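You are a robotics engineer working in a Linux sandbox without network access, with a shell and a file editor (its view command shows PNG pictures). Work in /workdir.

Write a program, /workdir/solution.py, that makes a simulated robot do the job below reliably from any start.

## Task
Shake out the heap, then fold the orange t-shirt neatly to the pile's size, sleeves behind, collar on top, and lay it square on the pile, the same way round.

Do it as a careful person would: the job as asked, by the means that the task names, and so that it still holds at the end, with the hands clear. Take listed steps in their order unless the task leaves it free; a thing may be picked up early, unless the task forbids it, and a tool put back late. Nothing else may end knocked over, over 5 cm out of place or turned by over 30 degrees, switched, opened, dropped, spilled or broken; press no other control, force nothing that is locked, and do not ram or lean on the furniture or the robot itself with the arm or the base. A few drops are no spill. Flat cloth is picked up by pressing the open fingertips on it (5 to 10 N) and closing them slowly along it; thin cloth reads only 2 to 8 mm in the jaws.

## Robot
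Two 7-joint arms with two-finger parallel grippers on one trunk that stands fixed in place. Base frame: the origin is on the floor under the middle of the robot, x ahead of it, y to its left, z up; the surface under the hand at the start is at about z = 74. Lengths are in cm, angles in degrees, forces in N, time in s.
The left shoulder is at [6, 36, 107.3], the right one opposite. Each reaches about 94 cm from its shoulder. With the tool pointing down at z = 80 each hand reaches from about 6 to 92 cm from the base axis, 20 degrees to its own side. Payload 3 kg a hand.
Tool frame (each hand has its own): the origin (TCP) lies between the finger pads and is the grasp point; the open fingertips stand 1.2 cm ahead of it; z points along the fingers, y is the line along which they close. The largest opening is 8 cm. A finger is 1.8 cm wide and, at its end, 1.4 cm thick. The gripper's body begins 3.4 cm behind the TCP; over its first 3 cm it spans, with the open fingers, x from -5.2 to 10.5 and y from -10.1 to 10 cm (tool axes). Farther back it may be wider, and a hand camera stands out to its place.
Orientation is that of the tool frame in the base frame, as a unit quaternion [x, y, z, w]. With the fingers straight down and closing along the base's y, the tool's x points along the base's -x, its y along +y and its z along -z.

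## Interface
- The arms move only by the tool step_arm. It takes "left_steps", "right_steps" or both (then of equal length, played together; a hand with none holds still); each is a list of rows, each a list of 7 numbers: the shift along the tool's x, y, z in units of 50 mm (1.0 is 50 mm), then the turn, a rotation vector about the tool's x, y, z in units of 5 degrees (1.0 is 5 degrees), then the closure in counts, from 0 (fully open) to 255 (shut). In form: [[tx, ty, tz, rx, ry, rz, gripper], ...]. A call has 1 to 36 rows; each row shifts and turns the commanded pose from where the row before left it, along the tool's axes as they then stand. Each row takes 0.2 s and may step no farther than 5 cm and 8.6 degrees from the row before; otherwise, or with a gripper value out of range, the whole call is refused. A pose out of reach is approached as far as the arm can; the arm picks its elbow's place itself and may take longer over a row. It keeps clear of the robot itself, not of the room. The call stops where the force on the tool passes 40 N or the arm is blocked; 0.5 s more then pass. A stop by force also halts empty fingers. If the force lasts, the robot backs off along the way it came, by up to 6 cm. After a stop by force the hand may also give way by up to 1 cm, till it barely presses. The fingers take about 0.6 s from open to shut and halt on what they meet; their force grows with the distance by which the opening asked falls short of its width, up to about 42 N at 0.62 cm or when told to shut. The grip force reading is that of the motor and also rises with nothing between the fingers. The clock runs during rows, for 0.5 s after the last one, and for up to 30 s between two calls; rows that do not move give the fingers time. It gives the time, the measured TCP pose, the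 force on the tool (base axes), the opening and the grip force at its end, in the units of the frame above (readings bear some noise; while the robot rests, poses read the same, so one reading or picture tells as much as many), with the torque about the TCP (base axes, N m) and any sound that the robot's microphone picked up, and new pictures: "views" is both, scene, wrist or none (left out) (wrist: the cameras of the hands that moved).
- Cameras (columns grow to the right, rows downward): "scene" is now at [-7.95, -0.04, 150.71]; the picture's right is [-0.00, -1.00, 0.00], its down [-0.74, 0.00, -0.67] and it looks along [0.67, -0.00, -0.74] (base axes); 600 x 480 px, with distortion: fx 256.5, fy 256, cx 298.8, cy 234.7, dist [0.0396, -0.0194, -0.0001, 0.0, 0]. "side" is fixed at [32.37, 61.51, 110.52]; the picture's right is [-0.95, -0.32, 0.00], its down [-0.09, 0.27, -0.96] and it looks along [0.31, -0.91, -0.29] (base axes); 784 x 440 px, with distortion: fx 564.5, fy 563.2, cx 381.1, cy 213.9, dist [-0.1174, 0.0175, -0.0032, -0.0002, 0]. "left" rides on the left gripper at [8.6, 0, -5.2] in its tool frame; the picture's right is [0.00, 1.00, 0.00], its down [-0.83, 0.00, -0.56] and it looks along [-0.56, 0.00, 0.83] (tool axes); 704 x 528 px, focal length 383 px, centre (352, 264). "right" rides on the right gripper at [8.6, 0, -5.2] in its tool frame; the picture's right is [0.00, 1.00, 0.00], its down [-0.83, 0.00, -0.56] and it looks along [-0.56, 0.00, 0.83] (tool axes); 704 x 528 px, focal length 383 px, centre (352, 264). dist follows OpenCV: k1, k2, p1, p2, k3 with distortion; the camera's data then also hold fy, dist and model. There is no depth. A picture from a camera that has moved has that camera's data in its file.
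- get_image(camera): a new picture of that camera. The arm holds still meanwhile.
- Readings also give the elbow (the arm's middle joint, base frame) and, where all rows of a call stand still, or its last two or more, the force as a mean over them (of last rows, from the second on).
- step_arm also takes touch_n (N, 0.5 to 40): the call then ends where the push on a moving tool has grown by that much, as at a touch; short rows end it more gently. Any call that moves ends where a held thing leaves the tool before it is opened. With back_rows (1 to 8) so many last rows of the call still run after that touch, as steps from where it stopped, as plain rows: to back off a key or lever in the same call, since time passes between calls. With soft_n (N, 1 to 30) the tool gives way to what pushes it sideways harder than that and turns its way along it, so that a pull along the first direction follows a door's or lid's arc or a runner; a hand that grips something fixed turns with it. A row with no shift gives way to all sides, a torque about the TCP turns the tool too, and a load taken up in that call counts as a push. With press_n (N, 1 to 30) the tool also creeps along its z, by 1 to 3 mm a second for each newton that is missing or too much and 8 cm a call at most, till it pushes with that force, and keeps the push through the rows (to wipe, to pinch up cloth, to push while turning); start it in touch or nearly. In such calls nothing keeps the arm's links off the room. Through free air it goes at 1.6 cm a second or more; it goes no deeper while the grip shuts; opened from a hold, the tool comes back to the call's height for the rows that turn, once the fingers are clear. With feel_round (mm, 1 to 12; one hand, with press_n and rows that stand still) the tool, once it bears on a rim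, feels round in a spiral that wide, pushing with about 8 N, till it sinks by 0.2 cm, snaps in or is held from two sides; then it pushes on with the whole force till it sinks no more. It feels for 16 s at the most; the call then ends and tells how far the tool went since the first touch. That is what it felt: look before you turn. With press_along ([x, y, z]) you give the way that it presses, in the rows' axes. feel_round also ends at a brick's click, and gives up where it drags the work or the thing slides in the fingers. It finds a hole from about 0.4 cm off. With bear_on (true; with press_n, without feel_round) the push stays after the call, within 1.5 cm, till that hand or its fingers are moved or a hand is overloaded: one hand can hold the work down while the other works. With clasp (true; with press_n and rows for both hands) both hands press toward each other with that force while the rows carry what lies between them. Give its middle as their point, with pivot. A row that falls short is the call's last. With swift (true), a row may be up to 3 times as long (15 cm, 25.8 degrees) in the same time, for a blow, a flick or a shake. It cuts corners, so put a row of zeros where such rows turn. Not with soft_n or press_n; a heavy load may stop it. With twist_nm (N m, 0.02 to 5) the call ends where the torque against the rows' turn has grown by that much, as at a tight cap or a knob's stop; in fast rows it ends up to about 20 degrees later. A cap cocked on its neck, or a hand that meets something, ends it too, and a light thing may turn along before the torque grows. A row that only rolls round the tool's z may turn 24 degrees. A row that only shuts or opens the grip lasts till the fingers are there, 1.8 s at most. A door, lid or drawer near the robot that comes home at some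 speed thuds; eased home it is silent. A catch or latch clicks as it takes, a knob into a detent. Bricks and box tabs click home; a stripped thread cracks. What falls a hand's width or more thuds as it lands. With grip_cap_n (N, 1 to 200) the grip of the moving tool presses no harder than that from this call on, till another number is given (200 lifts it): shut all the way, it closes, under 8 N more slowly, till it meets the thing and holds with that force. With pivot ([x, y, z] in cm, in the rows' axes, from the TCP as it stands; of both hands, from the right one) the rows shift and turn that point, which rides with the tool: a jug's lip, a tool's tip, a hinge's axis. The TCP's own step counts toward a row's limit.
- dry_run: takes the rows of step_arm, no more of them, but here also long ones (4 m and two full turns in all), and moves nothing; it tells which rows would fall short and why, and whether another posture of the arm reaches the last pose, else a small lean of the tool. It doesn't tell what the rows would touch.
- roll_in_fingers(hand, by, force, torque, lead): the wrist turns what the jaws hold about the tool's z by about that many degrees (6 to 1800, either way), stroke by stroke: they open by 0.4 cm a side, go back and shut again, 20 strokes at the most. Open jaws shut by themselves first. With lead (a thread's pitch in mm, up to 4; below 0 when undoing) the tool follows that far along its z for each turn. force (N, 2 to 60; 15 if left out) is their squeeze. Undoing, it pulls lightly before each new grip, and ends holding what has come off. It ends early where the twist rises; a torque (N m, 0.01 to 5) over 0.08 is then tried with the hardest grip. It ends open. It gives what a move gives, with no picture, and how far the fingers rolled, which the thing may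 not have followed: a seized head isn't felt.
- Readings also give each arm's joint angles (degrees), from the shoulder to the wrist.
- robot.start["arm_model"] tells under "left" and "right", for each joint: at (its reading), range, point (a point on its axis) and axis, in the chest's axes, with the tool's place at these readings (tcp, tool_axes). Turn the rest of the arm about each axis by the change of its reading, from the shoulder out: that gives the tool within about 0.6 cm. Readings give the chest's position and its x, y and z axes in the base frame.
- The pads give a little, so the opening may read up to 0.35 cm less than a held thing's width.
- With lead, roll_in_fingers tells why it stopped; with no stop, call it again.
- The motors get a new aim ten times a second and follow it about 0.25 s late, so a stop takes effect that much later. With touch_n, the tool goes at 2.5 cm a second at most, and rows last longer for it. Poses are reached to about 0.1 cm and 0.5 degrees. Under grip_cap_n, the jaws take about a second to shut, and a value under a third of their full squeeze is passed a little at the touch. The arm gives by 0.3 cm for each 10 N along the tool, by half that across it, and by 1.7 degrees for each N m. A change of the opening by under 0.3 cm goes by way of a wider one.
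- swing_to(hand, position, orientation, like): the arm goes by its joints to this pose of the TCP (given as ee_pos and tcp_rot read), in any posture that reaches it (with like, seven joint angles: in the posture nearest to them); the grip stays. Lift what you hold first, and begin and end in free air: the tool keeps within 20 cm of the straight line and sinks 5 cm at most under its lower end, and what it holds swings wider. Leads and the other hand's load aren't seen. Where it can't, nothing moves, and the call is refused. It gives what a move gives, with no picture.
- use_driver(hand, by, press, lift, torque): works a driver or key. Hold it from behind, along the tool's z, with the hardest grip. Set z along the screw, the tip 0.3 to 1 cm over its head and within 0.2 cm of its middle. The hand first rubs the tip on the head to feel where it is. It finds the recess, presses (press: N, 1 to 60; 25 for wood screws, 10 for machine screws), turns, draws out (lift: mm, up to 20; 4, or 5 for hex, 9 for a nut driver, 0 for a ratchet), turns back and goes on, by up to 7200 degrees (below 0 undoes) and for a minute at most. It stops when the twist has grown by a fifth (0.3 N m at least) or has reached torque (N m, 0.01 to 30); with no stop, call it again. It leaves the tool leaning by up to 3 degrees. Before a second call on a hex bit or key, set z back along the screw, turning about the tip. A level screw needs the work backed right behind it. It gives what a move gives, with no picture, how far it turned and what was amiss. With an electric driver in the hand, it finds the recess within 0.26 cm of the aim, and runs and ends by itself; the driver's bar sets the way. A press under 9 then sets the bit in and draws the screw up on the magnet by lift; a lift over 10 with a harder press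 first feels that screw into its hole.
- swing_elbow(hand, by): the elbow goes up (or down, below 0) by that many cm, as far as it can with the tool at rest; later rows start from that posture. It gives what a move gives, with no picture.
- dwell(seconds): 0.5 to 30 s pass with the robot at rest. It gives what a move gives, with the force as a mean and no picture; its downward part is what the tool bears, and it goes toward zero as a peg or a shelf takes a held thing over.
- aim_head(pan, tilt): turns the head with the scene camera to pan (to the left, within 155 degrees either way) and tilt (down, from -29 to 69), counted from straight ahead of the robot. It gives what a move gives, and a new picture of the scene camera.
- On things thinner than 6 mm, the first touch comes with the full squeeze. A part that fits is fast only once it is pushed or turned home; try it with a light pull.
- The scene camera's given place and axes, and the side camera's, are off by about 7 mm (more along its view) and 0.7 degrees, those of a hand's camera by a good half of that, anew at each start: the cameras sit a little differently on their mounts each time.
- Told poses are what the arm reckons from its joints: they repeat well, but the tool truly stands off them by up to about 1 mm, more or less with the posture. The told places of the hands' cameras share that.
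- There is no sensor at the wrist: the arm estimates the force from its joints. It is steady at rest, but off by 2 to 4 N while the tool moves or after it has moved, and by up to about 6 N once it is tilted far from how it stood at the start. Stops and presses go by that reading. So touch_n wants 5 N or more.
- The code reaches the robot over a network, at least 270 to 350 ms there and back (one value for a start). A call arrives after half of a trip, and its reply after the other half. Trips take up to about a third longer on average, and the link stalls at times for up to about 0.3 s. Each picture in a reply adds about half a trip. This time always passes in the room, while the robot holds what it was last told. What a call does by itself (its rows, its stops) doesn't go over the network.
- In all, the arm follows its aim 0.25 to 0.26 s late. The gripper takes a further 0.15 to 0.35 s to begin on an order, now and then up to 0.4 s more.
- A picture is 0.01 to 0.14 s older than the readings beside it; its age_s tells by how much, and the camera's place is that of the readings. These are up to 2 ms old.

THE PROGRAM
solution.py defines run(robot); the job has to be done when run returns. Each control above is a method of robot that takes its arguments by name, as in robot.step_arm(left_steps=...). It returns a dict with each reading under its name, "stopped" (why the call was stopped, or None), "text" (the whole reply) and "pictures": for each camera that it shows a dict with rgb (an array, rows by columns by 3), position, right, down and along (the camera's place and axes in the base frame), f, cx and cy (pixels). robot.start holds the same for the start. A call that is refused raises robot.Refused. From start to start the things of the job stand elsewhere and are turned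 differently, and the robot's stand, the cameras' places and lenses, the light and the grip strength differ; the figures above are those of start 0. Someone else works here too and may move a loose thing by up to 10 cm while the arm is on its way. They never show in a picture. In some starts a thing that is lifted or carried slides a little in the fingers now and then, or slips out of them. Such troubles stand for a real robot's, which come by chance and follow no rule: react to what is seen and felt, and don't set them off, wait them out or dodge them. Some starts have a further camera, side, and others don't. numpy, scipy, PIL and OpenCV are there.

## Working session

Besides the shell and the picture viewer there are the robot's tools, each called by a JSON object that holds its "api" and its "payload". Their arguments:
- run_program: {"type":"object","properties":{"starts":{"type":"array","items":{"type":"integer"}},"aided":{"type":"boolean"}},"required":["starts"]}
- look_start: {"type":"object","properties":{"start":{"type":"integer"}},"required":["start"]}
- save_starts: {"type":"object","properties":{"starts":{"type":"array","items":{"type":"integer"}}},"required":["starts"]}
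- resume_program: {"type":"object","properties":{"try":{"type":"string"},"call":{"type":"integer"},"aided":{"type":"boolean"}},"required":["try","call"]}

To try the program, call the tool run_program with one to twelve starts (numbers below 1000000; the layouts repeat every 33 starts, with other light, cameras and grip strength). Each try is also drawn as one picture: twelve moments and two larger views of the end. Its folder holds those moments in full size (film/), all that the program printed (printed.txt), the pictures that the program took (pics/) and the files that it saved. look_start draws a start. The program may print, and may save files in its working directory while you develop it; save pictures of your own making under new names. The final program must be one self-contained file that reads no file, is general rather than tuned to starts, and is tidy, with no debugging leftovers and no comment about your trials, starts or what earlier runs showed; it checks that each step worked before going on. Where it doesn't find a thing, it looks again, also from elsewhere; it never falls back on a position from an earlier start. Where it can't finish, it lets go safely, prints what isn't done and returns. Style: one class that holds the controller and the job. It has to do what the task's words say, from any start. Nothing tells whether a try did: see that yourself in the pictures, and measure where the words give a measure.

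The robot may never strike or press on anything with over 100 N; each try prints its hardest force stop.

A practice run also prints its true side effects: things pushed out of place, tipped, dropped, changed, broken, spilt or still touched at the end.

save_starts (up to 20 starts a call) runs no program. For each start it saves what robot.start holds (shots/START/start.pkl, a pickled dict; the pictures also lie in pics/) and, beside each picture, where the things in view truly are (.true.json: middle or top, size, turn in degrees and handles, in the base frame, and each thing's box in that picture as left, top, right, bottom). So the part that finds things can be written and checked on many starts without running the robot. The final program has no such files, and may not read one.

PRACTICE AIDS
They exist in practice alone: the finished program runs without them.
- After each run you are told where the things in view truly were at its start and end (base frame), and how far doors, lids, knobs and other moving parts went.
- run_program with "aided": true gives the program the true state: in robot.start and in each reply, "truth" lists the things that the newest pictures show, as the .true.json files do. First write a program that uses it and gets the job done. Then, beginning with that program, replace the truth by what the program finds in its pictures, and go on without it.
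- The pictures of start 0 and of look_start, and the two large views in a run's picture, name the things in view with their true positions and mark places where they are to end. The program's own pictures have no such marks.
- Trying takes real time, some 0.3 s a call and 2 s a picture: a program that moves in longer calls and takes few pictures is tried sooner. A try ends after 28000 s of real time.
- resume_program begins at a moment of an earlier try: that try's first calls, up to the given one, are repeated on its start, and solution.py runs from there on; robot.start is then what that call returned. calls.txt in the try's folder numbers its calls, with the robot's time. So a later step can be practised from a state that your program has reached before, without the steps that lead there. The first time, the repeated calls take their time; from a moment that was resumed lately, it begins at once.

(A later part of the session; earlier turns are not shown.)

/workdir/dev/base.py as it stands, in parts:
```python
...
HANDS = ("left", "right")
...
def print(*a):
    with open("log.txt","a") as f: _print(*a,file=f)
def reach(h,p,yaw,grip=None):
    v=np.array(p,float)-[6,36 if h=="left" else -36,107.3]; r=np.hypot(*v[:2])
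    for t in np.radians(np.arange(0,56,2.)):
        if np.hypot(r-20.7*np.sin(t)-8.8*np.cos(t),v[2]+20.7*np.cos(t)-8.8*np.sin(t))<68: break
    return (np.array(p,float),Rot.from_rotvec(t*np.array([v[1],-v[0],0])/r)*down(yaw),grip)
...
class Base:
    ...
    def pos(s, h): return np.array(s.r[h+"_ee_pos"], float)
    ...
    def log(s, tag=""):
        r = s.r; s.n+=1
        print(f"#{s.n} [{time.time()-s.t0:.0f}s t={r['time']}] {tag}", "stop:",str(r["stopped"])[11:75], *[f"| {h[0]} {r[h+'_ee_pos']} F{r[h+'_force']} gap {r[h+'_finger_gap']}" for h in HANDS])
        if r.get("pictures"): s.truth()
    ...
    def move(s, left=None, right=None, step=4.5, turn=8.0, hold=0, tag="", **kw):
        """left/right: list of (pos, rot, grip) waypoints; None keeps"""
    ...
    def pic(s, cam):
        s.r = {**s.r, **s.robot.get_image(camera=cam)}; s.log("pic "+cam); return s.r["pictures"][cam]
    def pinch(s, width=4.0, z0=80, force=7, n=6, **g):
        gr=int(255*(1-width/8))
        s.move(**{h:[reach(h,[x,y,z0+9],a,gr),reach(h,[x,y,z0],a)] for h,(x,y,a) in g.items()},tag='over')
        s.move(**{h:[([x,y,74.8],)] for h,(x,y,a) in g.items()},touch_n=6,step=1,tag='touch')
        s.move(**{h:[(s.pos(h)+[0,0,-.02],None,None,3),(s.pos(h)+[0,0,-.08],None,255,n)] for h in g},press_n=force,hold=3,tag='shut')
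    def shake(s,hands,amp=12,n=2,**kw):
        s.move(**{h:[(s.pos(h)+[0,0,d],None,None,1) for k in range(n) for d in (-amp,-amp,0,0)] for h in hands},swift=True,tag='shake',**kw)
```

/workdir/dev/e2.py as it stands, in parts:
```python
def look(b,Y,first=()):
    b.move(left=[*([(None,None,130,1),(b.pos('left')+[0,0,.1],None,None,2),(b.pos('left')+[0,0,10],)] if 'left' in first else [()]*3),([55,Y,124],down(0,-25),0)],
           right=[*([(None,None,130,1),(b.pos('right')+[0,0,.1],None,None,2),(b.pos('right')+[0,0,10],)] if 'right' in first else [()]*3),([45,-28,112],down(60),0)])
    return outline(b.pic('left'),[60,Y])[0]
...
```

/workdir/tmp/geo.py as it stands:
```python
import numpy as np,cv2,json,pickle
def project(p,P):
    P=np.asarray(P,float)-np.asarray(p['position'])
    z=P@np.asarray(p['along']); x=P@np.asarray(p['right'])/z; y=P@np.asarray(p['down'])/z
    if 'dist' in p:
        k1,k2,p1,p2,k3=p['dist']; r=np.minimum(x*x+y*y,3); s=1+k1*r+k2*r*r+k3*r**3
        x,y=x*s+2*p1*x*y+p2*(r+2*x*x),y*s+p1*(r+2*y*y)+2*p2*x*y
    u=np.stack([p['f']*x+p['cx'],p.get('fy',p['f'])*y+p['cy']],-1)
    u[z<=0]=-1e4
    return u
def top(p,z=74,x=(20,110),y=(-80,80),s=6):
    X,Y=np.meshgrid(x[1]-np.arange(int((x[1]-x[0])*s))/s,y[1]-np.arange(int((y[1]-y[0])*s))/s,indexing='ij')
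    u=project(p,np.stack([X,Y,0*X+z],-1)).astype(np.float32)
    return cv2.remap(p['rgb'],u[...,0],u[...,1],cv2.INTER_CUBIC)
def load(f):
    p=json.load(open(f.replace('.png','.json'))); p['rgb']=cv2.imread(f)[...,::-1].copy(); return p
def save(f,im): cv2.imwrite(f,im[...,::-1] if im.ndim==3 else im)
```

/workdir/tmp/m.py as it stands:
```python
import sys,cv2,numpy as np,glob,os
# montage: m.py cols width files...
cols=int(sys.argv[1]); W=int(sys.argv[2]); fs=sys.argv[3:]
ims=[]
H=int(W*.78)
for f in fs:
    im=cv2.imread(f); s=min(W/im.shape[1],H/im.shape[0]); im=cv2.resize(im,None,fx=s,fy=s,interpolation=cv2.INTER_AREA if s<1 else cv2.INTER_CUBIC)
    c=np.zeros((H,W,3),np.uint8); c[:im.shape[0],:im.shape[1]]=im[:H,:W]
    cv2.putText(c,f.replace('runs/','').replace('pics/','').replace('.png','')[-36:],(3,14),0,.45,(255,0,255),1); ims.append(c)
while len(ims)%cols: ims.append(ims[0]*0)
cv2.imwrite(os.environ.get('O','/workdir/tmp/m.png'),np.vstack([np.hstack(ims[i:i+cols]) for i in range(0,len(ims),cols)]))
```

View /workdir/tmp/m.png

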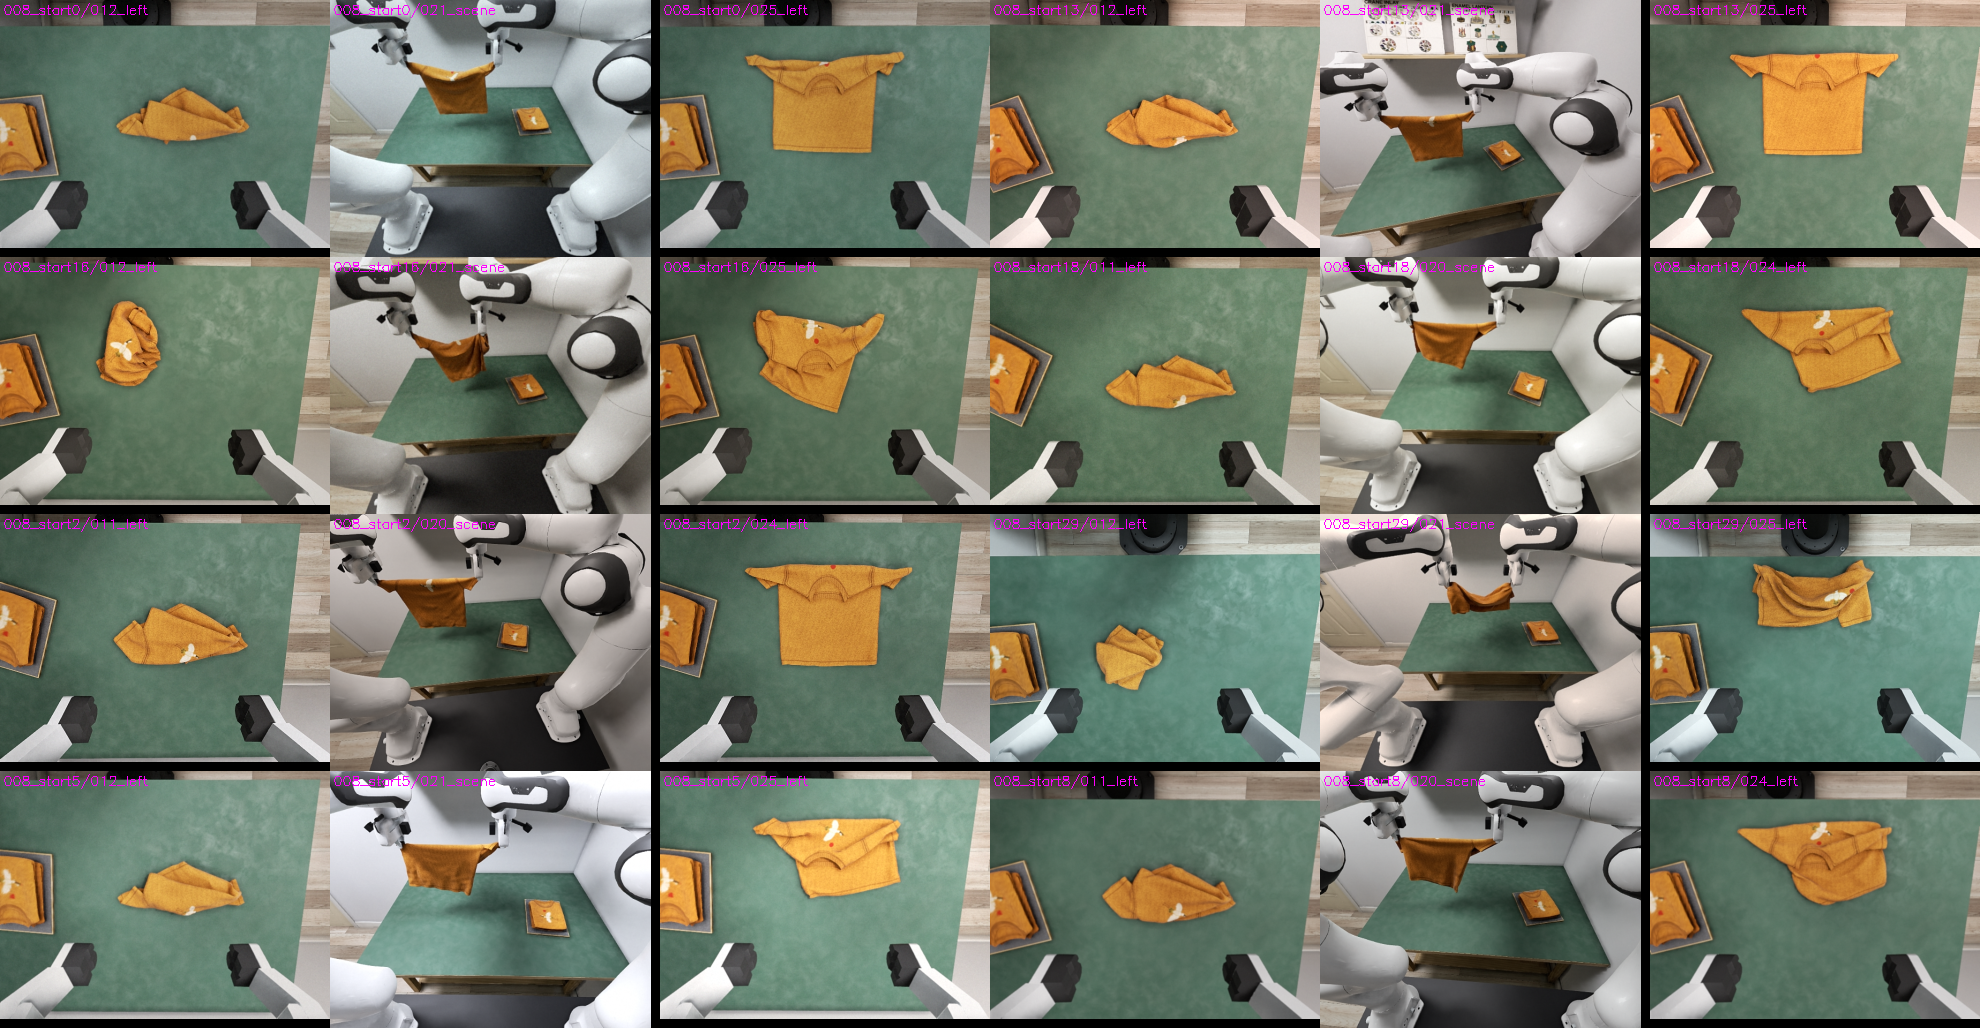

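```bash
cd /workdir/tmp && python3 -c "
from geo import *
import glob
ims=[]
for s,Y in [(13,13),(5,19),(18,14),(8,22)]:
    f=sorted(glob.glob(f'../runs/008_start{s}/pics/*left.png'))[-1]
    ims.append(top(load(f),74.3,x=(32,74),y=(Y-30,Y+30),s=15))
save('a.png',np.vstack([np.hstack(ims[:2]),np.hstack(ims[2:])]))
"; grep '^#' ../runs/008_start29/log.txt | cut -c1-200 | sed -n '4,14p';  grep '^#' ../runs/008_start16/log.txt | cut -c1-200 | sed -n '1,8p'
```

```text
#4 [51s t=16.9] shut stop:  | l [60.92, 0.33, 75.69] F[0.8, -1.1, 6.9] gap 0.74 | r [44.99, -28.05, 112.04] F[-0.3, 0.8, 0.2] gap 8.0
#5 [61s t=18.7]  stop: row 4 (left hand): the held thing left the tool; the commanded p | l [60.79, 0.41, 83.77] F[-0.4, -0.3, 0.8] gap 0.0 | r [44.9, -28.03, 112.15] F[-1.6, 0.2, 1.5] gap 8.0
#6 [67s t=20.3] shake stop: row 3 (left hand): the force on the tool passed its limit at 46  | l [60.78, 0.52, 75.76] F[-2.2, 0.6, 7.4] gap 0.0 | r [45.0, -28.06, 112.06] F[0.2, -1.2, -0.3] gap 8.0
#7 [84s t=24.7]  stop: row 11 (right hand): the force on the tool passed its limit at 4 | l [54.22, -18.71, 110.64] F[1.2, -1.0, 0.7] gap 0.0 | r [44.77, -28.38, 112.88] F[0.3, -0.7, -0.4] gap 8.0
#8 [86s t=28.4]  stop:  | l [55.07, -0.01, 123.95] F[1.5, 0.9, -0.7] gap 8.0 | r [44.96, -28.08, 112.07] F[0.5, -0.2, -0.8] gap 8.0
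#9 [87s t=28.4] pic left stop:  | l [55.07, -0.01, 123.95] F[1.5, 0.9, -0.7] gap 8.0 | r [44.96, -28.08, 112.07] F[0.5, -0.2, -0.8] gap 8.0
#10 [91s t=35.2] over stop:  | l [75.02, -7.21, 83.63] F[-0.2, -1.2, 0.0] gap 4.0 | r [57.25, -11.22, 82.42] F[-0.5, 0.4, 0.1] gap 4.0
#11 [103s t=39.4] touch stop: row 9 (left hand): the force on the tool changed by as much as w | l [75.1, -7.31, 76.14] F[0.4, -1.4, 1.1] gap 4.0 | r [57.17, -11.14, 75.82] F[0.3, 0.0, 0.3] gap 4.0
#12 [196s t=55.1] shut stop:  | l [75.35, -7.38, 75.76] F[0.0, 1.2, 7.6] gap 0.43 | r [57.28, -11.06, 75.56] F[1.7, -1.7, 6.0] gap 0.45
#13 [208s t=56.8]  stop:  | l [75.13, -7.51, 89.52] F[0.7, -1.0, -1.9] gap 0.42 | r [57.15, -11.26, 87.12] F[-0.4, -0.2, -0.4] gap 0.43
#14 [246s t=64.7] stretch stop: row 17 (left hand): the force on the tool changed by as much as  | l [75.03, 7.96, 89.66] F[-1.6, -3.7, -1.0] gap 0.43 | r [57.23, -26.84, 87.18] F[2.0, 1.9, -0.9] gap 
#1 [1s t=2.3]  stop:  | l [50.92, 19.19, 102.02] F[0.6, -0.8, -1.1] gap 8.0 | r [44.98, -28.06, 111.94] F[2.3, 0.2, 0.2] gap 8.0
#2 [2s t=4.6] over stop:  | l [58.65, 9.3, 79.97] F[0.5, 1.1, 0.3] gap 4.0 | r [45.03, -28.01, 111.97] F[0.7, -0.5, -0.4] gap 8.0
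#3 [9s t=7.5] touch stop: row 6 (left hand): the force on the tool changed by as much as w | l [58.61, 9.26, 75.79] F[-0.2, 1.0, 4.4] gap 4.0 | r [44.98, -27.99, 111.96] F[1.9, -1.3, 0.1] gap 8.0
#4 [61s t=16.1] shut stop:  | l [58.65, 9.27, 75.75] F[-0.2, -1.0, 6.7] gap 0.72 | r [44.99, -28.0, 111.96] F[0.8, -0.2, 0.3] gap 8.0
#5 [82s t=19.7]  stop:  | l [51.96, 6.58, 127.69] F[-1.0, 0.3, -1.1] gap 0.6 | r [44.99, -27.99, 111.95] F[1.1, -0.5, 0.7] gap 8.0
#6 [96s t=21.4] shake stop: row 4 (left hand): the held thing left the tool; the commanded p | l [51.89, 6.59, 121.76] F[-1.1, 0.3, 0.8] gap 0.0 | r [44.9, -27.95, 112.04] F[-0.6, -0.6, 0.6] gap 8.0
#7 [102s t=25.8]  stop:  | l [58.05, 40.64, 78.75] F[-0.7, 0.1, -0.2] gap 0.0 | r [44.99, -28.04, 111.99] F[0.5, 0.0, 0.9] gap 8.0
#8 [105s t=30.4]  stop:  | l [54.98, 16.44, 123.89] F[-0.6, 1.4, 0.5] gap 8.0 | r [45.01, -28.06, 111.98] F[1.1, -0.8, 0.2] gap 8.0
```

View /workdir/tmp/a.png

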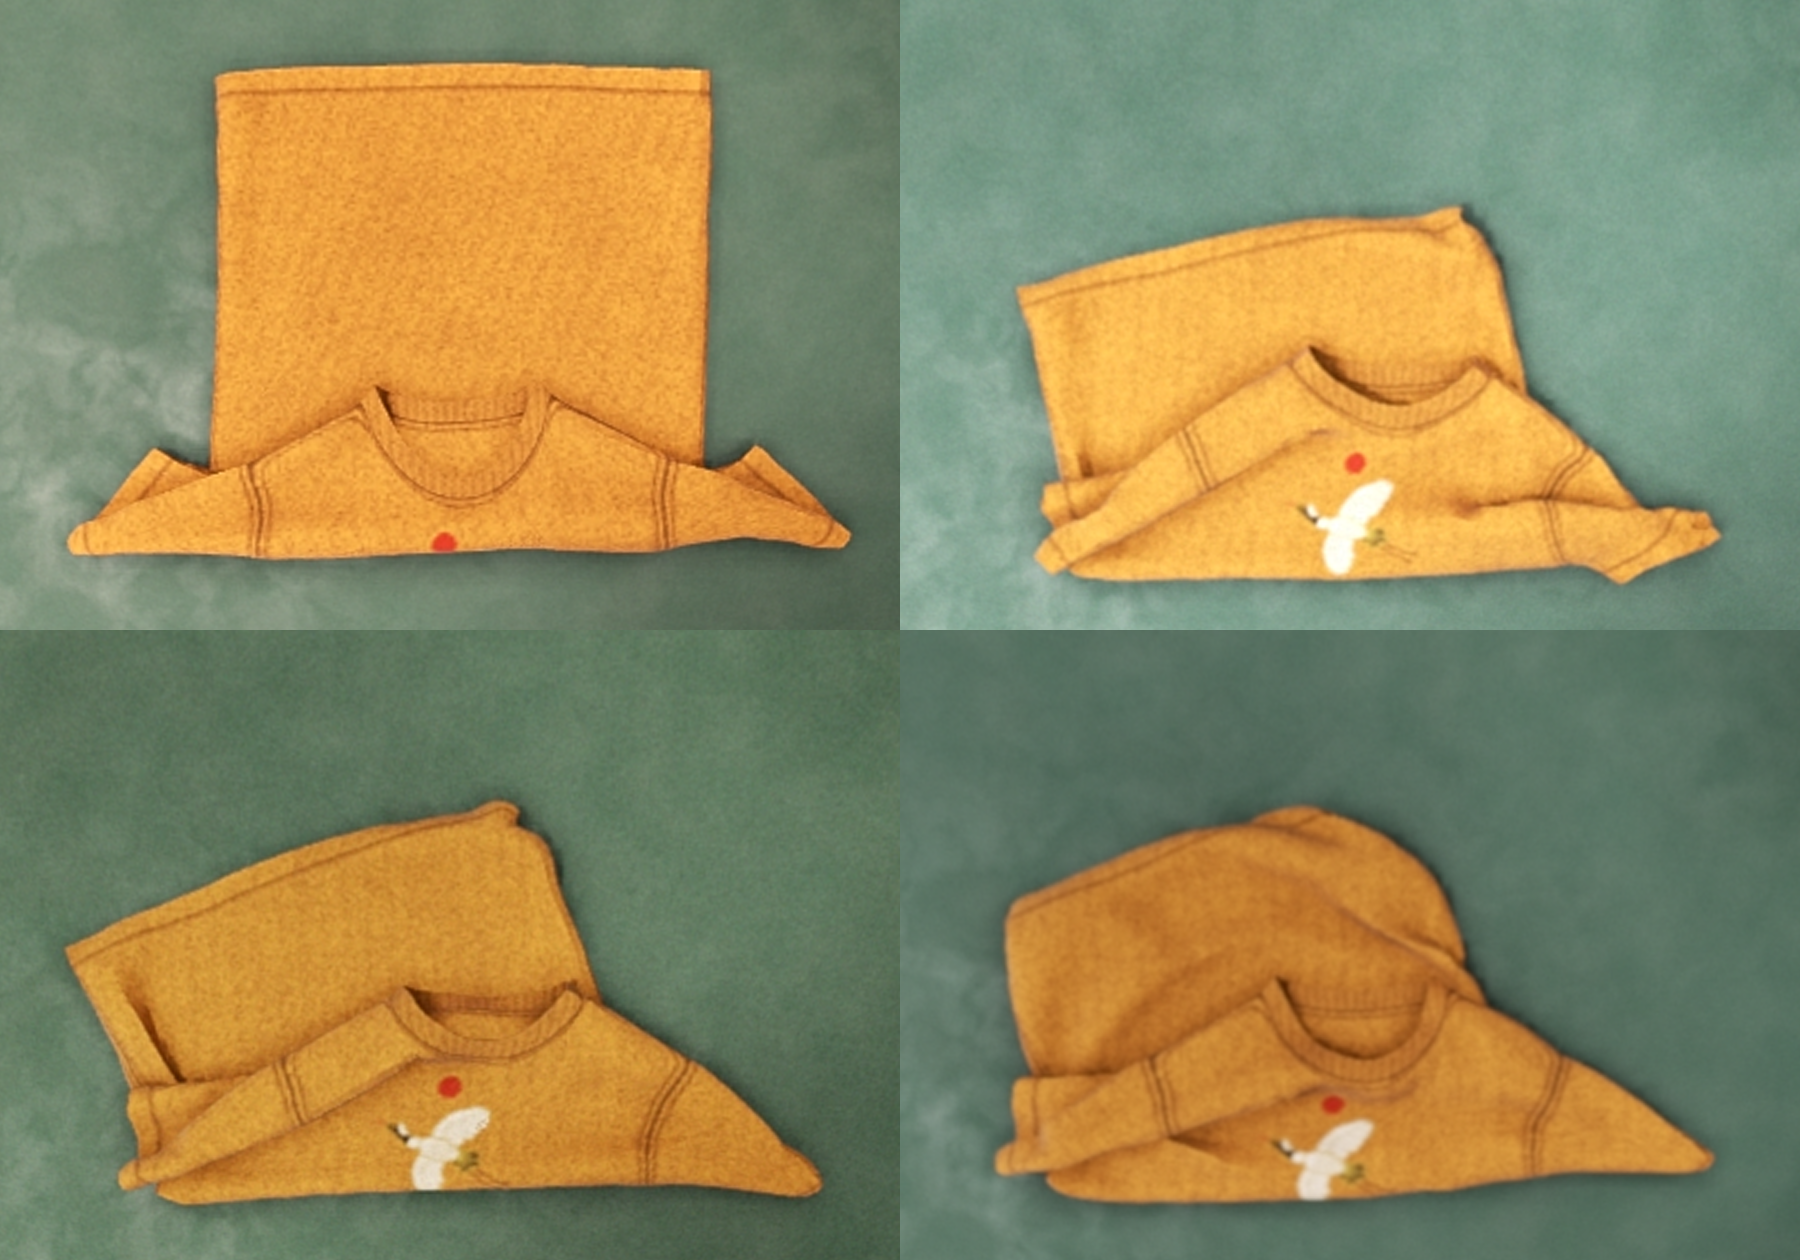

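```bash
cd /workdir/tmp && cat > tab.py <<'E'
from geo import *
from scipy import ndimage as ndi
out={}
for s in range(33):
    d=pickle.load(open(f'../shots/{s}/start.pkl','rb')); T=json.load(open(f'../shots/{s}/pics/000_scene.true.json'))['things']
    im=top(d['pictures']['scene'],x=(0,130),y=(-110,110),s=2).astype(float)+3
    g=np.log(im[...,1]/im[...,0]); ref=np.median(g[110:170,160:280])
    m=ndi.binary_opening(g>ref-.2,iterations=3); l,n=ndi.label(m); m=l==np.argmax(np.bincount(l[110:170,160:280].ravel())[1:])+1
    P=np.argwhere(m); P=np.c_[130-P[:,0]/2,110-P[:,1]/2].astype(np.float32)
    b=cv2.boxPoints(cv2.minAreaRect(P)); 
    r=[np.sort(b[:,0])[:2].mean(),np.sort(b[:,0])[2:].mean(),np.sort(b[:,1])[:2].mean(),np.sort(b[:,1])[2:].mean()]
    print(s,np.round(r),round(cv2.minAreaRect(P)[2],1),round(ref,2),T[1]['centre'][:2],T[1]['yaw']+90)
    out[s]=(list(map(float,r)),T[1]['centre'][:2],T[1]['yaw']+90)
json.dump(out,open('tab.json','w'))
ims=[]
for s in (0,3,13,25):
    d=pickle.load(open(f'../shots/{s}/start.pkl','rb')); c=json.load(open(f'../shots/{s}/pics/000_scene.true.json'))['things'][0]['centre']
    ims.append(top(d['pictures']['left'],75,x=(c[0]-15,c[0]+15),y=(c[1]-15,c[1]+15),s=15))
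save('a.png',np.vstack([np.hstack(ims),np.hstack([cv2.resize(load(f'../runs/003_start0/pics/00{i}_left.png')['rgb'],(600,450)) for i in (2,3,4)])]))
E
python3 tab.py
```

```text
0 [ 31. 114. -62.  70.] 90.0 0.33 [63.5, -30.5] 7.0
1 [ 24. 105. -65.  65.] 89.0 0.27 [57.4, -38.6] 15.0
2 [ 25. 105. -65.  63.] 90.0 0.22 [55.5, -26.2] -17.0
3 [ 25. 106. -63.  65.] 89.5 0.28 [59.7, -27.4] 21.0
4 [   0.  130. -110.  110.] 90.0 0.16 [55.9, -24.5] -5.0
5 [ 24. 106. -66.  65.] 90.0 0.28 [58.1, -31.9] -4.0
6 [ 35. 117. -56.  74.] 90.0 0.31 [68.0, -22.6] 30.0
7 [ 34. 113. -83.  43.] 89.7 0.27 [68.0, -48.9] 29.0
8 [ 29. 109. -56.  70.] 1.1 0.28 [62.7, -26.6] 15.0
9 [ 26. 110. -57.  75.] 90.0 0.27 [59.3, -26.7] -4.0
10 [ 29. 109. -58.  69.] 89.7 0.23 [64.6, -27.5] 0.0
11 [ 23. 102. -65.  62.] 89.7 0.24 [59.0, -26.1] -17.0
12 [ 29. 110. -54.  76.] 90.0 0.22 [64.3, -22.3] 13.0
13 [ 29. 110. -63.  65.] 89.6 0.23 [65.7, -36.0] 20.0
14 [ 30. 112. -62.  67.] 89.4 0.24 [62.7, -23.1] -8.0
15 [ 24. 106. -66.  64.] 0.0 0.23 [58.8, -28.1] -32.0
16 [ 24. 104. -64.  65.] 90.0 0.23 [59.7, -32.0] 13.0
17 [ 28. 110. -75.  54.] 0.0 0.2 [64.3, -39.5] -29.0
18 [ 26. 108. -68.  63.] 0.4 0.25 [56.4, -36.2] -26.0
19 [ 30. 109. -90.  36.] 0.0 0.29 [62.6, -62.7] 9.0
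20 [ 24. 105. -60.  70.] 0.4 0.19 [56.3, -33.4] 14.0
21 [   0.  130. -110.  110.] 90.0 -0.1 [61.3, -17.8] -21.0
22 [ 24. 106. -60.  70.] 90.0 0.23 [58.7, -32.3] -11.0
23 [ 24. 104. -64.  64.] 90.0 0.23 [56.1, -35.9] -19.0
24 [ 25. 105. -64.  62.] 0.0 0.17 [56.1, -27.2] -4.0
25 [ 28. 108. -64.  64.] 89.7 0.3 [61.4, -35.0] -7.0
26 [ 26. 107. -60.  70.] 0.0 0.24 [58.4, -31.5] 7.0
27 [ 24. 107. -60.  71.] 88.8 0.12 [58.3, -28.5] -25.0
28 [ 24. 104. -64.  64.] 90.0 0.34 [58.8, -35.9] 7.0
29 [ 35. 118. -77.  55.] 0.0 0.25 [68.5, -48.6] 6.0
30 [ 24. 107. -65.  66.] 90.0 0.23 [59.3, -34.0] 1.0
31 [ 24. 106. -62.  68.] 90.0 0.22 [59.0, -24.1] 27.0
32 [ 29. 109. -59.  68.] 90.0 0.26 [61.8, -27.2] 19.0
```

View /workdir/tmp/a.png

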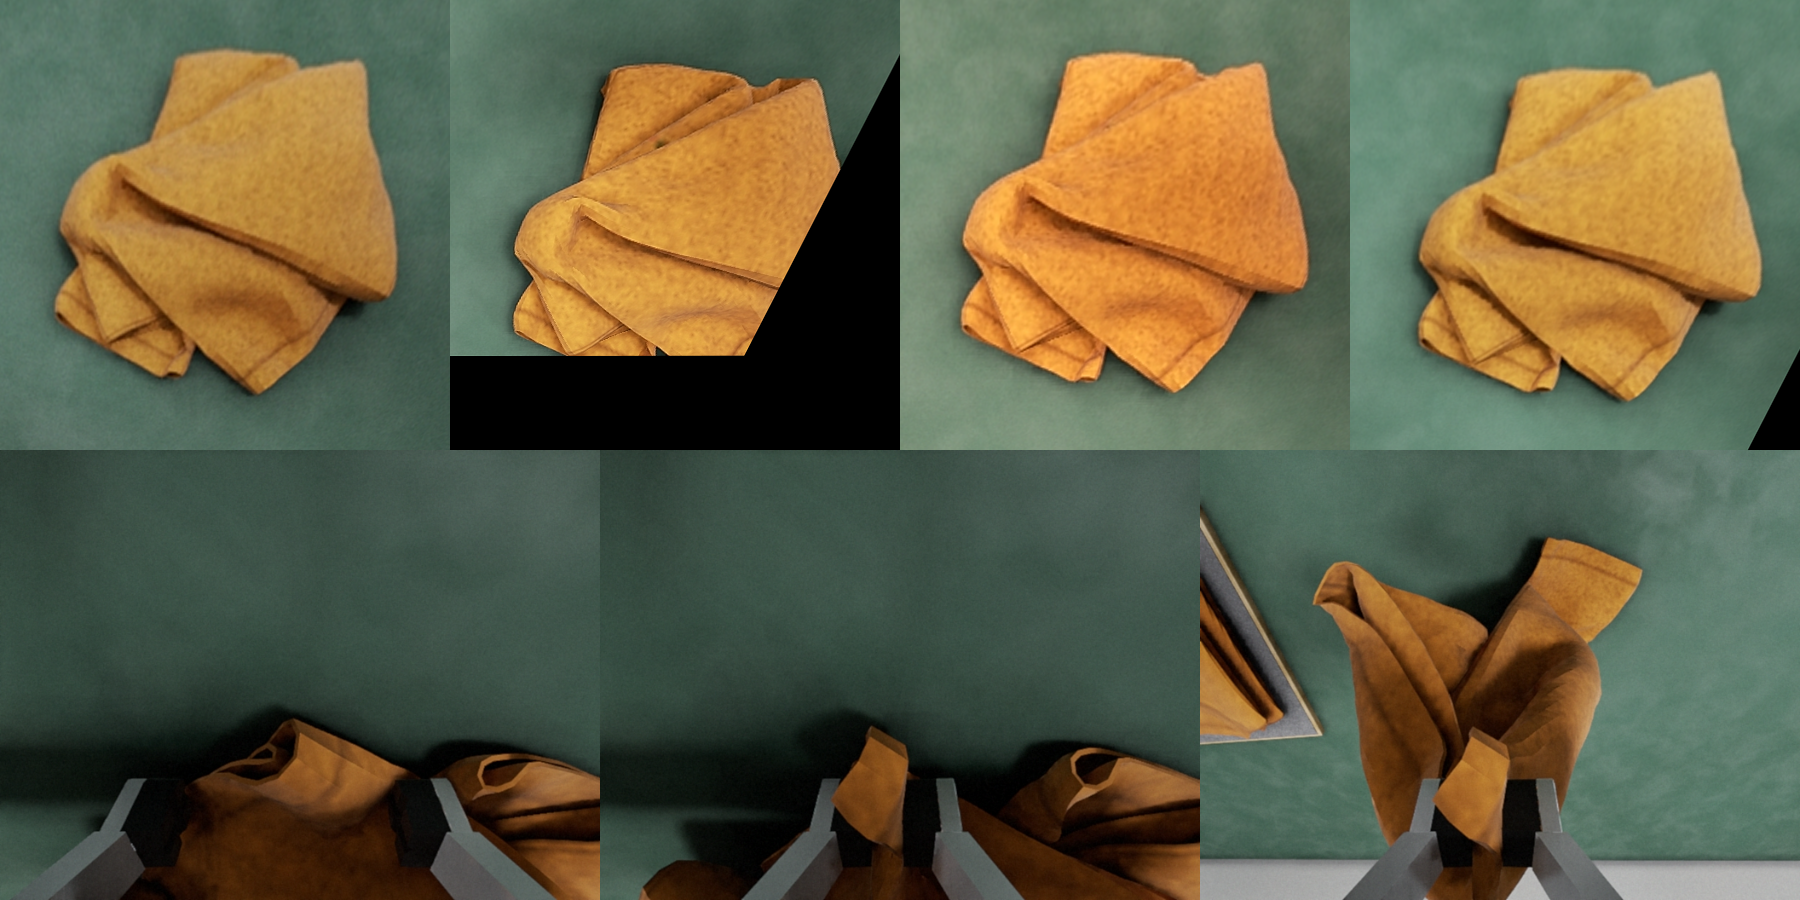

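```bash
cd /workdir && python3 - <<'E'
s=open('dev/e2.py').read()
s=s[:s.index('def two')]
s+='''
def way(b,*w,**kw): b.move(left=[a for a,_ in w],right=[a for _,a in w],**kw)
def main(robot):
    b=Base(robot); Y=13
    p,q=np.array([66.8,26.3]),np.array([66.9,-1.3]); d=np.linalg.norm(p-q)
    b.pinch(left=(*p,-90),right=(*q,90),z0=77.5,width=4)
    print(b.r['text']); b.pic('left')
    both=lambda x,z:[reach('left',[x,Y+d/2,z],-90),reach('right',[x,Y-d/2,z],90)]
    way(b,both(64,88),both(58,124),views='scene')
    b.move(left=[(b.pos('left')+[0,4,0],)],right=[(b.pos('right')-[0,4,0],)],touch_n=5,step=1,tag='stretch')
    d=b.pos('left')[1]-b.pos('right')[1]-1.5
    way(b,both(58,126))
    b.shake(HANDS,amp=8,views='scene')
    way(b,both(82,117),both(38,77.5))
    look(b,Y,HANDS)
'''
open('dev/e3.py','w').write(s)
E
cat dev/base.py dev/vis.py dev/e3.py > solution.py; cd tmp; python3 mock.py | tail -2
```

```text
      {'top_z': 80.5, 'own_corners': [[58.2, 4.5, 74.3], [63.6, 7.5, 74.2], [66.6, 0.8, 74.1], [58.5, 18.3, 74.2]], 'lies_open': 0.22, 'neck': [67.7, 10.5, 74.2]}
```

{"api": "resume_program", "payload": {"try": "008_start13", "call": 18, "aided": true}}

```text
start 13: the program ran to its end; ended at 108 s after 11 calls; force stops 0; side effects: none; picture: runs/009_start13/film.png
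truly, at the start (base frame, cm): orange painting t-shirt middle [69.5, 0.9, 76.2], its own corners (two of the hem, then the upper outer ends) [[64.7, -1.9, 74.3], [69.8, 1.5, 74.2], [73.4, -4.9, 74.1], [63.9, 11.9, 74.2]], the middle of its top edge [73.7, 4.9, 74.2], 22% lying open; folded orange t-shirt middle [65.7, -36.0, 78.1], turned -70.0 degrees; folded orange t-shirt middle [66.6, -35.0, 76.0], turned -73.0 degrees; shirt pile board middle [66.1, -35.4, 74.5], turned -71.0 degrees
truly, at the end (base frame, cm): orange painting t-shirt middle [56.8, 12.9, 74.4], its own corners (two of the hem, then the upper outer ends) [[38.2, 29.1, 75.3], [38.2, -2.4, 76.0], [65.8, -9.0, 75.4], [67.9, 36.6, 74.1]], the middle of its top edge [76.2, 12.6, 74.2], 89% lying open; folded orange t-shirt middle [65.7, -36.0, 78.1], turned -70.0 degrees; folded orange t-shirt middle [66.6, -35.0, 76.0], turned -73.0 degrees; shirt pile board middle [66.1, -35.4, 74.5], turned -71.0 degrees
```

```bash
cd /workdir; R=$(ls -d runs/* | tail -1); grep -E '^#|gripper_f' $R/log.txt | cut -c1-220; python3 tmp/m.py 2 800 $(ls $R/pics/*.png | tail -4)
```

```text
#1 [3s t=73.6] over stop:  | l [66.69, 26.25, 77.55] F[1.1, -0.5, 1.4] gap 4.07 | r [67.03, -1.41, 77.66] F[1.3, 1.5, 0.8] gap 4.0
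#2 [9s t=75.7] touch stop: row 3 (left hand): the force on the tool changed by as much as w | l [66.77, 26.28, 75.49] F[0.6, -0.6, 1.3] gap 3.07 | r [67.02, -1.32, 75.51] F[0.1, 2.4, 0.6] gap 4.0
#3 [71s t=85.6] shut stop:  | l [66.82, 26.27, 75.42] F[-1.9, 1.9, 7.2] gap 0.74 | r [66.93, -1.28, 75.46] F[0.6, 1.7, 6.5] gap 0.59
left_gripper_force: 5.4
right_gripper_force: 3.7
#4 [74s t=85.6] pic left stop:  | l [66.82, 26.27, 75.42] F[-1.9, 1.9, 7.2] gap 0.74 | r [66.93, -1.28, 75.46] F[0.6, 1.7, 6.5] gap 0.59
#5 [99s t=90.1]  stop:  | l [58.01, 26.76, 123.6] F[1.5, -0.8, 1.2] gap 0.33 | r [58.19, -0.57, 123.63] F[1.5, 2.5, 0.3] gap 0.33
#6 [107s t=92.2] stretch stop: row 3 (left hand): the force on the tool changed by as much as w | l [58.0, 28.34, 123.65] F[0.4, -3.5, -0.5] gap 0.33 | r [58.13, -2.18, 123.62] F[-0.4, 5.0, 0.3] gap 0.33
#7 [112s t=93.3]  stop:  | l [58.0, 27.57, 125.89] F[1.0, -0.6, -1.0] gap 0.33 | r [58.11, -1.63, 125.96] F[-0.2, 2.0, 0.3] gap 0.33
#8 [125s t=95.7] shake stop:  | l [57.97, 27.53, 125.95] F[1.6, -1.3, 1.2] gap 0.33 | r [58.0, -1.6, 126.06] F[0.1, 3.3, 1.6] gap 0.33
#9 [151s t=100.8]  stop:  | l [38.05, 27.36, 77.52] F[0.0, -1.0, -0.3] gap 0.33 | r [38.12, -1.45, 77.39] F[0.9, 3.1, 2.1] gap 0.3
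#10 [159s t=106.8]  stop:  | l [54.97, 12.75, 123.87] F[0.9, -0.2, 0.1] gap 7.99 | r [45.23, -27.96, 112.01] F[1.4, 2.7, 1.2] gap 7.99
#11 [160s t=106.8] pic left stop:  | l [54.97, 12.75, 123.87] F[0.9, -0.2, 0.1] gap 7.99 | r [45.23, -27.96, 112.01] F[1.4, 2.7, 1.2] gap 7.99
```

View /workdir/tmp/m.png

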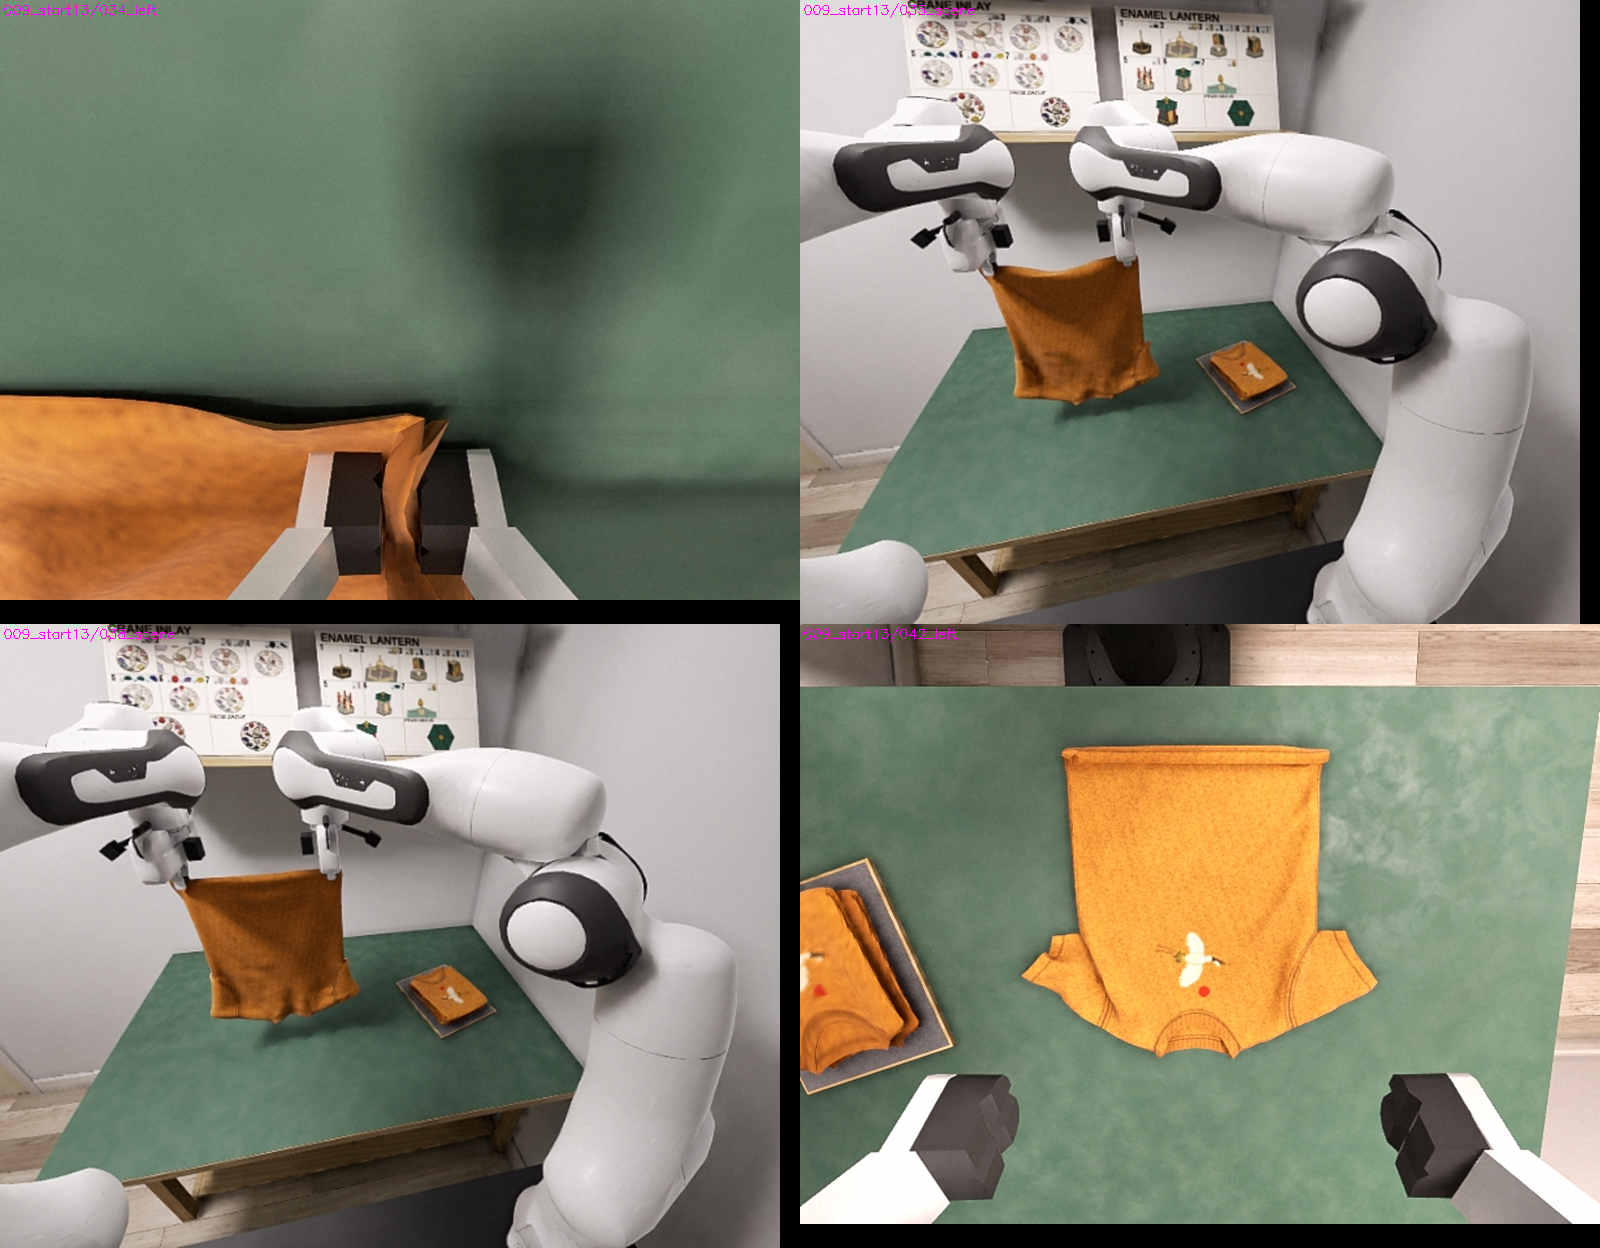

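```bash
cd /workdir
cat > dev/main.py <<'E'
"""Shake out a heaped t-shirt, fold it to the size of the pile and lay it on the pile.

Lengths are in cm and angles in degrees, in the robot's base frame.
"""
from types import SimpleNamespace

import cv2
import numpy as np
from scipy import ndimage as ndi
from scipy.spatial.transform import Rotation as Rot

HANDS = ("left", "right")
SHOULDER = {"left": np.array([6.0, 36.0, 107.3]), "right": np.array([6.0, -36.0, 107.3])}
EASY_YAW = {"left": -75.0, "right": 65.0}   # the middle of each wrist's range
VIEW_YAW = {"left": -180.0, "right": 180.0}
FINGERTIP = 1.2        # fingertips ahead of the TCP
TABLE_Z = 74.0
CAMERA_PITCH = 34.0    # between a hand's camera and its fingers
SCALE = 7              # pixels per cm in a top view
MAP_CORNER = np.array([125.0, 100.0])
MAP_SIZE = (110, 200)
STEP = 0.5             # between the points of an outline


def unit(v):
    return v / np.maximum(np.linalg.norm(v, axis=-1, keepdims=True), 1e-9)


def left_of(v):
    return np.stack([-v[..., 1], v[..., 0]], -1)


def heading(v):
    return float(np.degrees(np.arctan2(v[1], v[0])))


def direction(angle):
    return np.array([np.cos(np.radians(angle)), np.sin(np.radians(angle))])


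def nearest_turn(angle, near, period=180.0):
    """The angle, changed by whole periods, that lies nearest to `near`."""
    return near + (angle - near + period / 2) % period - period / 2


def to_cm(pixels):
    return MAP_CORNER - np.asarray(pixels, float)[..., ::-1] / SCALE


def to_pixels(points):
    return (MAP_CORNER - np.asarray(points, float))[..., ::-1] * SCALE


def sample(image, points):
    """A top view's values at points of the table."""
    pixels = to_pixels(points)
    return ndi.map_coordinates(image, [pixels[..., 1], pixels[..., 0]], order=1)


def colours_at(picture, points):
    """What a picture shows at a grid of points in the base frame; black outside of it."""
    ray = points - np.asarray(picture["position"])
    depth = np.maximum(ray @ np.asarray(picture["along"]), 1e-3)
    x, y = ray @ np.asarray(picture["right"]) / depth, ray @ np.asarray(picture["down"]) / depth
    if picture.get("dist") is not None:
        k1, k2, p1, p2, k3 = picture["dist"]
        r = np.minimum(x * x + y * y, 3.0)
        gain = 1 + k1 * r + k2 * r ** 2 + k3 * r ** 3
        x, y = (x * gain + 2 * p1 * x * y + p2 * (r + 2 * x * x),
                y * gain + 2 * p2 * x * y + p1 * (r + 2 * y * y))
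    column = np.clip(picture["f"] * x + picture["cx"], -9, 9999)
    row = np.clip((picture.get("fy") or picture["f"]) * y + picture["cy"], -9, 9999)
    return cv2.remap(np.asarray(picture["rgb"], np.uint8), column.astype(np.float32),
                     row.astype(np.float32), cv2.INTER_LINEAR)


def top_view(picture, z):
    """A picture as a map of the level plane at height z."""
    rows, columns = np.indices((MAP_SIZE[0] * SCALE, MAP_SIZE[1] * SCALE))
    plane = to_cm(np.stack([columns, rows], -1))
    return colours_at(picture, np.dstack([plane, np.full(rows.shape, z)]))


def is_orange(image):
    red, green, blue = cv2.split(cv2.GaussianBlur(image.astype(np.float32), (0, 0), 0.8) + 3)
    return (red > 1.18 * green) & (red > 1.9 * blue) & (red > 35)


def patches(mask, least_area):
    """The separate patches of a top view's mask, with their holes filled."""
    solid = cv2.morphologyEx(mask.astype(np.uint8), cv2.MORPH_OPEN, np.ones((3, 3), np.uint8))
    found = []
    for contour in cv2.findContours(solid, cv2.RETR_EXTERNAL, cv2.CHAIN_APPROX_NONE)[0]:
        area = cv2.contourArea(contour) / SCALE ** 2
        if area < least_area:
            continue
        filled = cv2.drawContours(np.zeros_like(solid), [contour], 0, 1, -1)
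        line = ndi.gaussian_filter1d(to_cm(contour[:, 0]), 1.5, axis=0, mode="wrap")
        if cv2.contourArea(line.astype(np.float32), True) < 0:
            line = line[::-1]
        line = np.vstack([line, line[:1]])
        run = np.r_[0, np.cumsum(np.linalg.norm(np.diff(line, axis=0), axis=1))]
        even = np.arange(0, run[-1], STEP)
        outline = np.stack([np.interp(even, run, line[:, k]) for k in (0, 1)], 1)
        centre = to_cm(np.argwhere(filled).mean(0)[::-1])
        found.append(SimpleNamespace(mask=filled, outline=outline, area=area, centre=centre))
    return found


def corners(patch, radius=3.0):
    """The tips of an outline, with their way inward and the share of cloth around them."""
    span = np.arange(-radius, radius + 0.01, 0.25)
    disc = np.stack(np.meshgrid(span, span), -1).reshape(-1, 2)
    disc = disc[np.linalg.norm(disc, axis=1) <= radius]
    inside = sample(patch.mask.astype(np.float32), patch.outline[:, None] + disc)
    share = ndi.gaussian_filter1d(inside.mean(1), 1.0, mode="wrap")
    tips = np.flatnonzero((share == ndi.minimum_filter1d(share, 11, mode="wrap")) & (share < 0.44))
    return [SimpleNamespace(index=i, at=patch.outline[i], inward=unit(inside[i] @ disc),
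                            share=share[i]) for i in tips]


def stitching(patch, image):
    """How clearly a dark line of stitches runs inside each point of an outline."""
    shade = ndi.gaussian_filter(np.log(image[..., :2].sum(-1, dtype=np.float32) + 10), 0.6)
    line = ndi.gaussian_filter1d(patch.outline, 1.0, axis=0, mode="wrap")
    inward = left_of(unit(np.roll(line, -3, 0) - np.roll(line, 3, 0)))
    depths = np.arange(0.5, 2.95, 0.1)
    band = sample(shade, line[:, None] + depths[:, None] * inward[:, None])
    band = ndi.uniform_filter1d(band, 7, axis=0, mode="wrap")
    dip = np.minimum(band[:, :-10], band[:, 10:]) - band[:, 5:-5]
    return dip.max(1)
E
cd tmp; cat > t1.py <<'E'
import sys,glob; sys.path.insert(0,'../dev')
from geo import load,save
from main import *
ims=[]
for f in sorted(glob.glob('../runs/008*/pics/02*left.png'))+['../runs/009_start13/pics/042_left.png','../runs/008_start2/pics/011_left.png','../runs/008_start29/pics/012_left.png','../runs/005_start0/pics/010_left.png']:
    im=top_view(load(f),74.3); p=min(patches(is_orange(im),100),key=lambda p:np.linalg.norm(p.centre-[55,15]))
    s=stitching(p,im); n=left_of(unit(np.roll(p.outline,-3,0)-np.roll(p.outline,3,0)))
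    for q,v,k in zip(p.outline,s,n): cv2.line(im,tuple(to_pixels(q-k*.5).astype(int)),tuple(to_pixels(q-k*(.5+max(v,0)*25)).astype(int)),(255,255,255) if v>.04 else (0,0,255),1)
    for c in corners(p): cv2.circle(im,tuple(to_pixels(c.at).astype(int)),4,(255,0,0),1)
    c=to_pixels(p.centre).astype(int); ims.append(im[c[1]-200:c[1]+170,c[0]-220:c[0]+220])
save('a.png',np.vstack([np.hstack(ims[i:i+4]) for i in (0,4,8)]))
E
python3 t1.py
```

```text
(no output)
```

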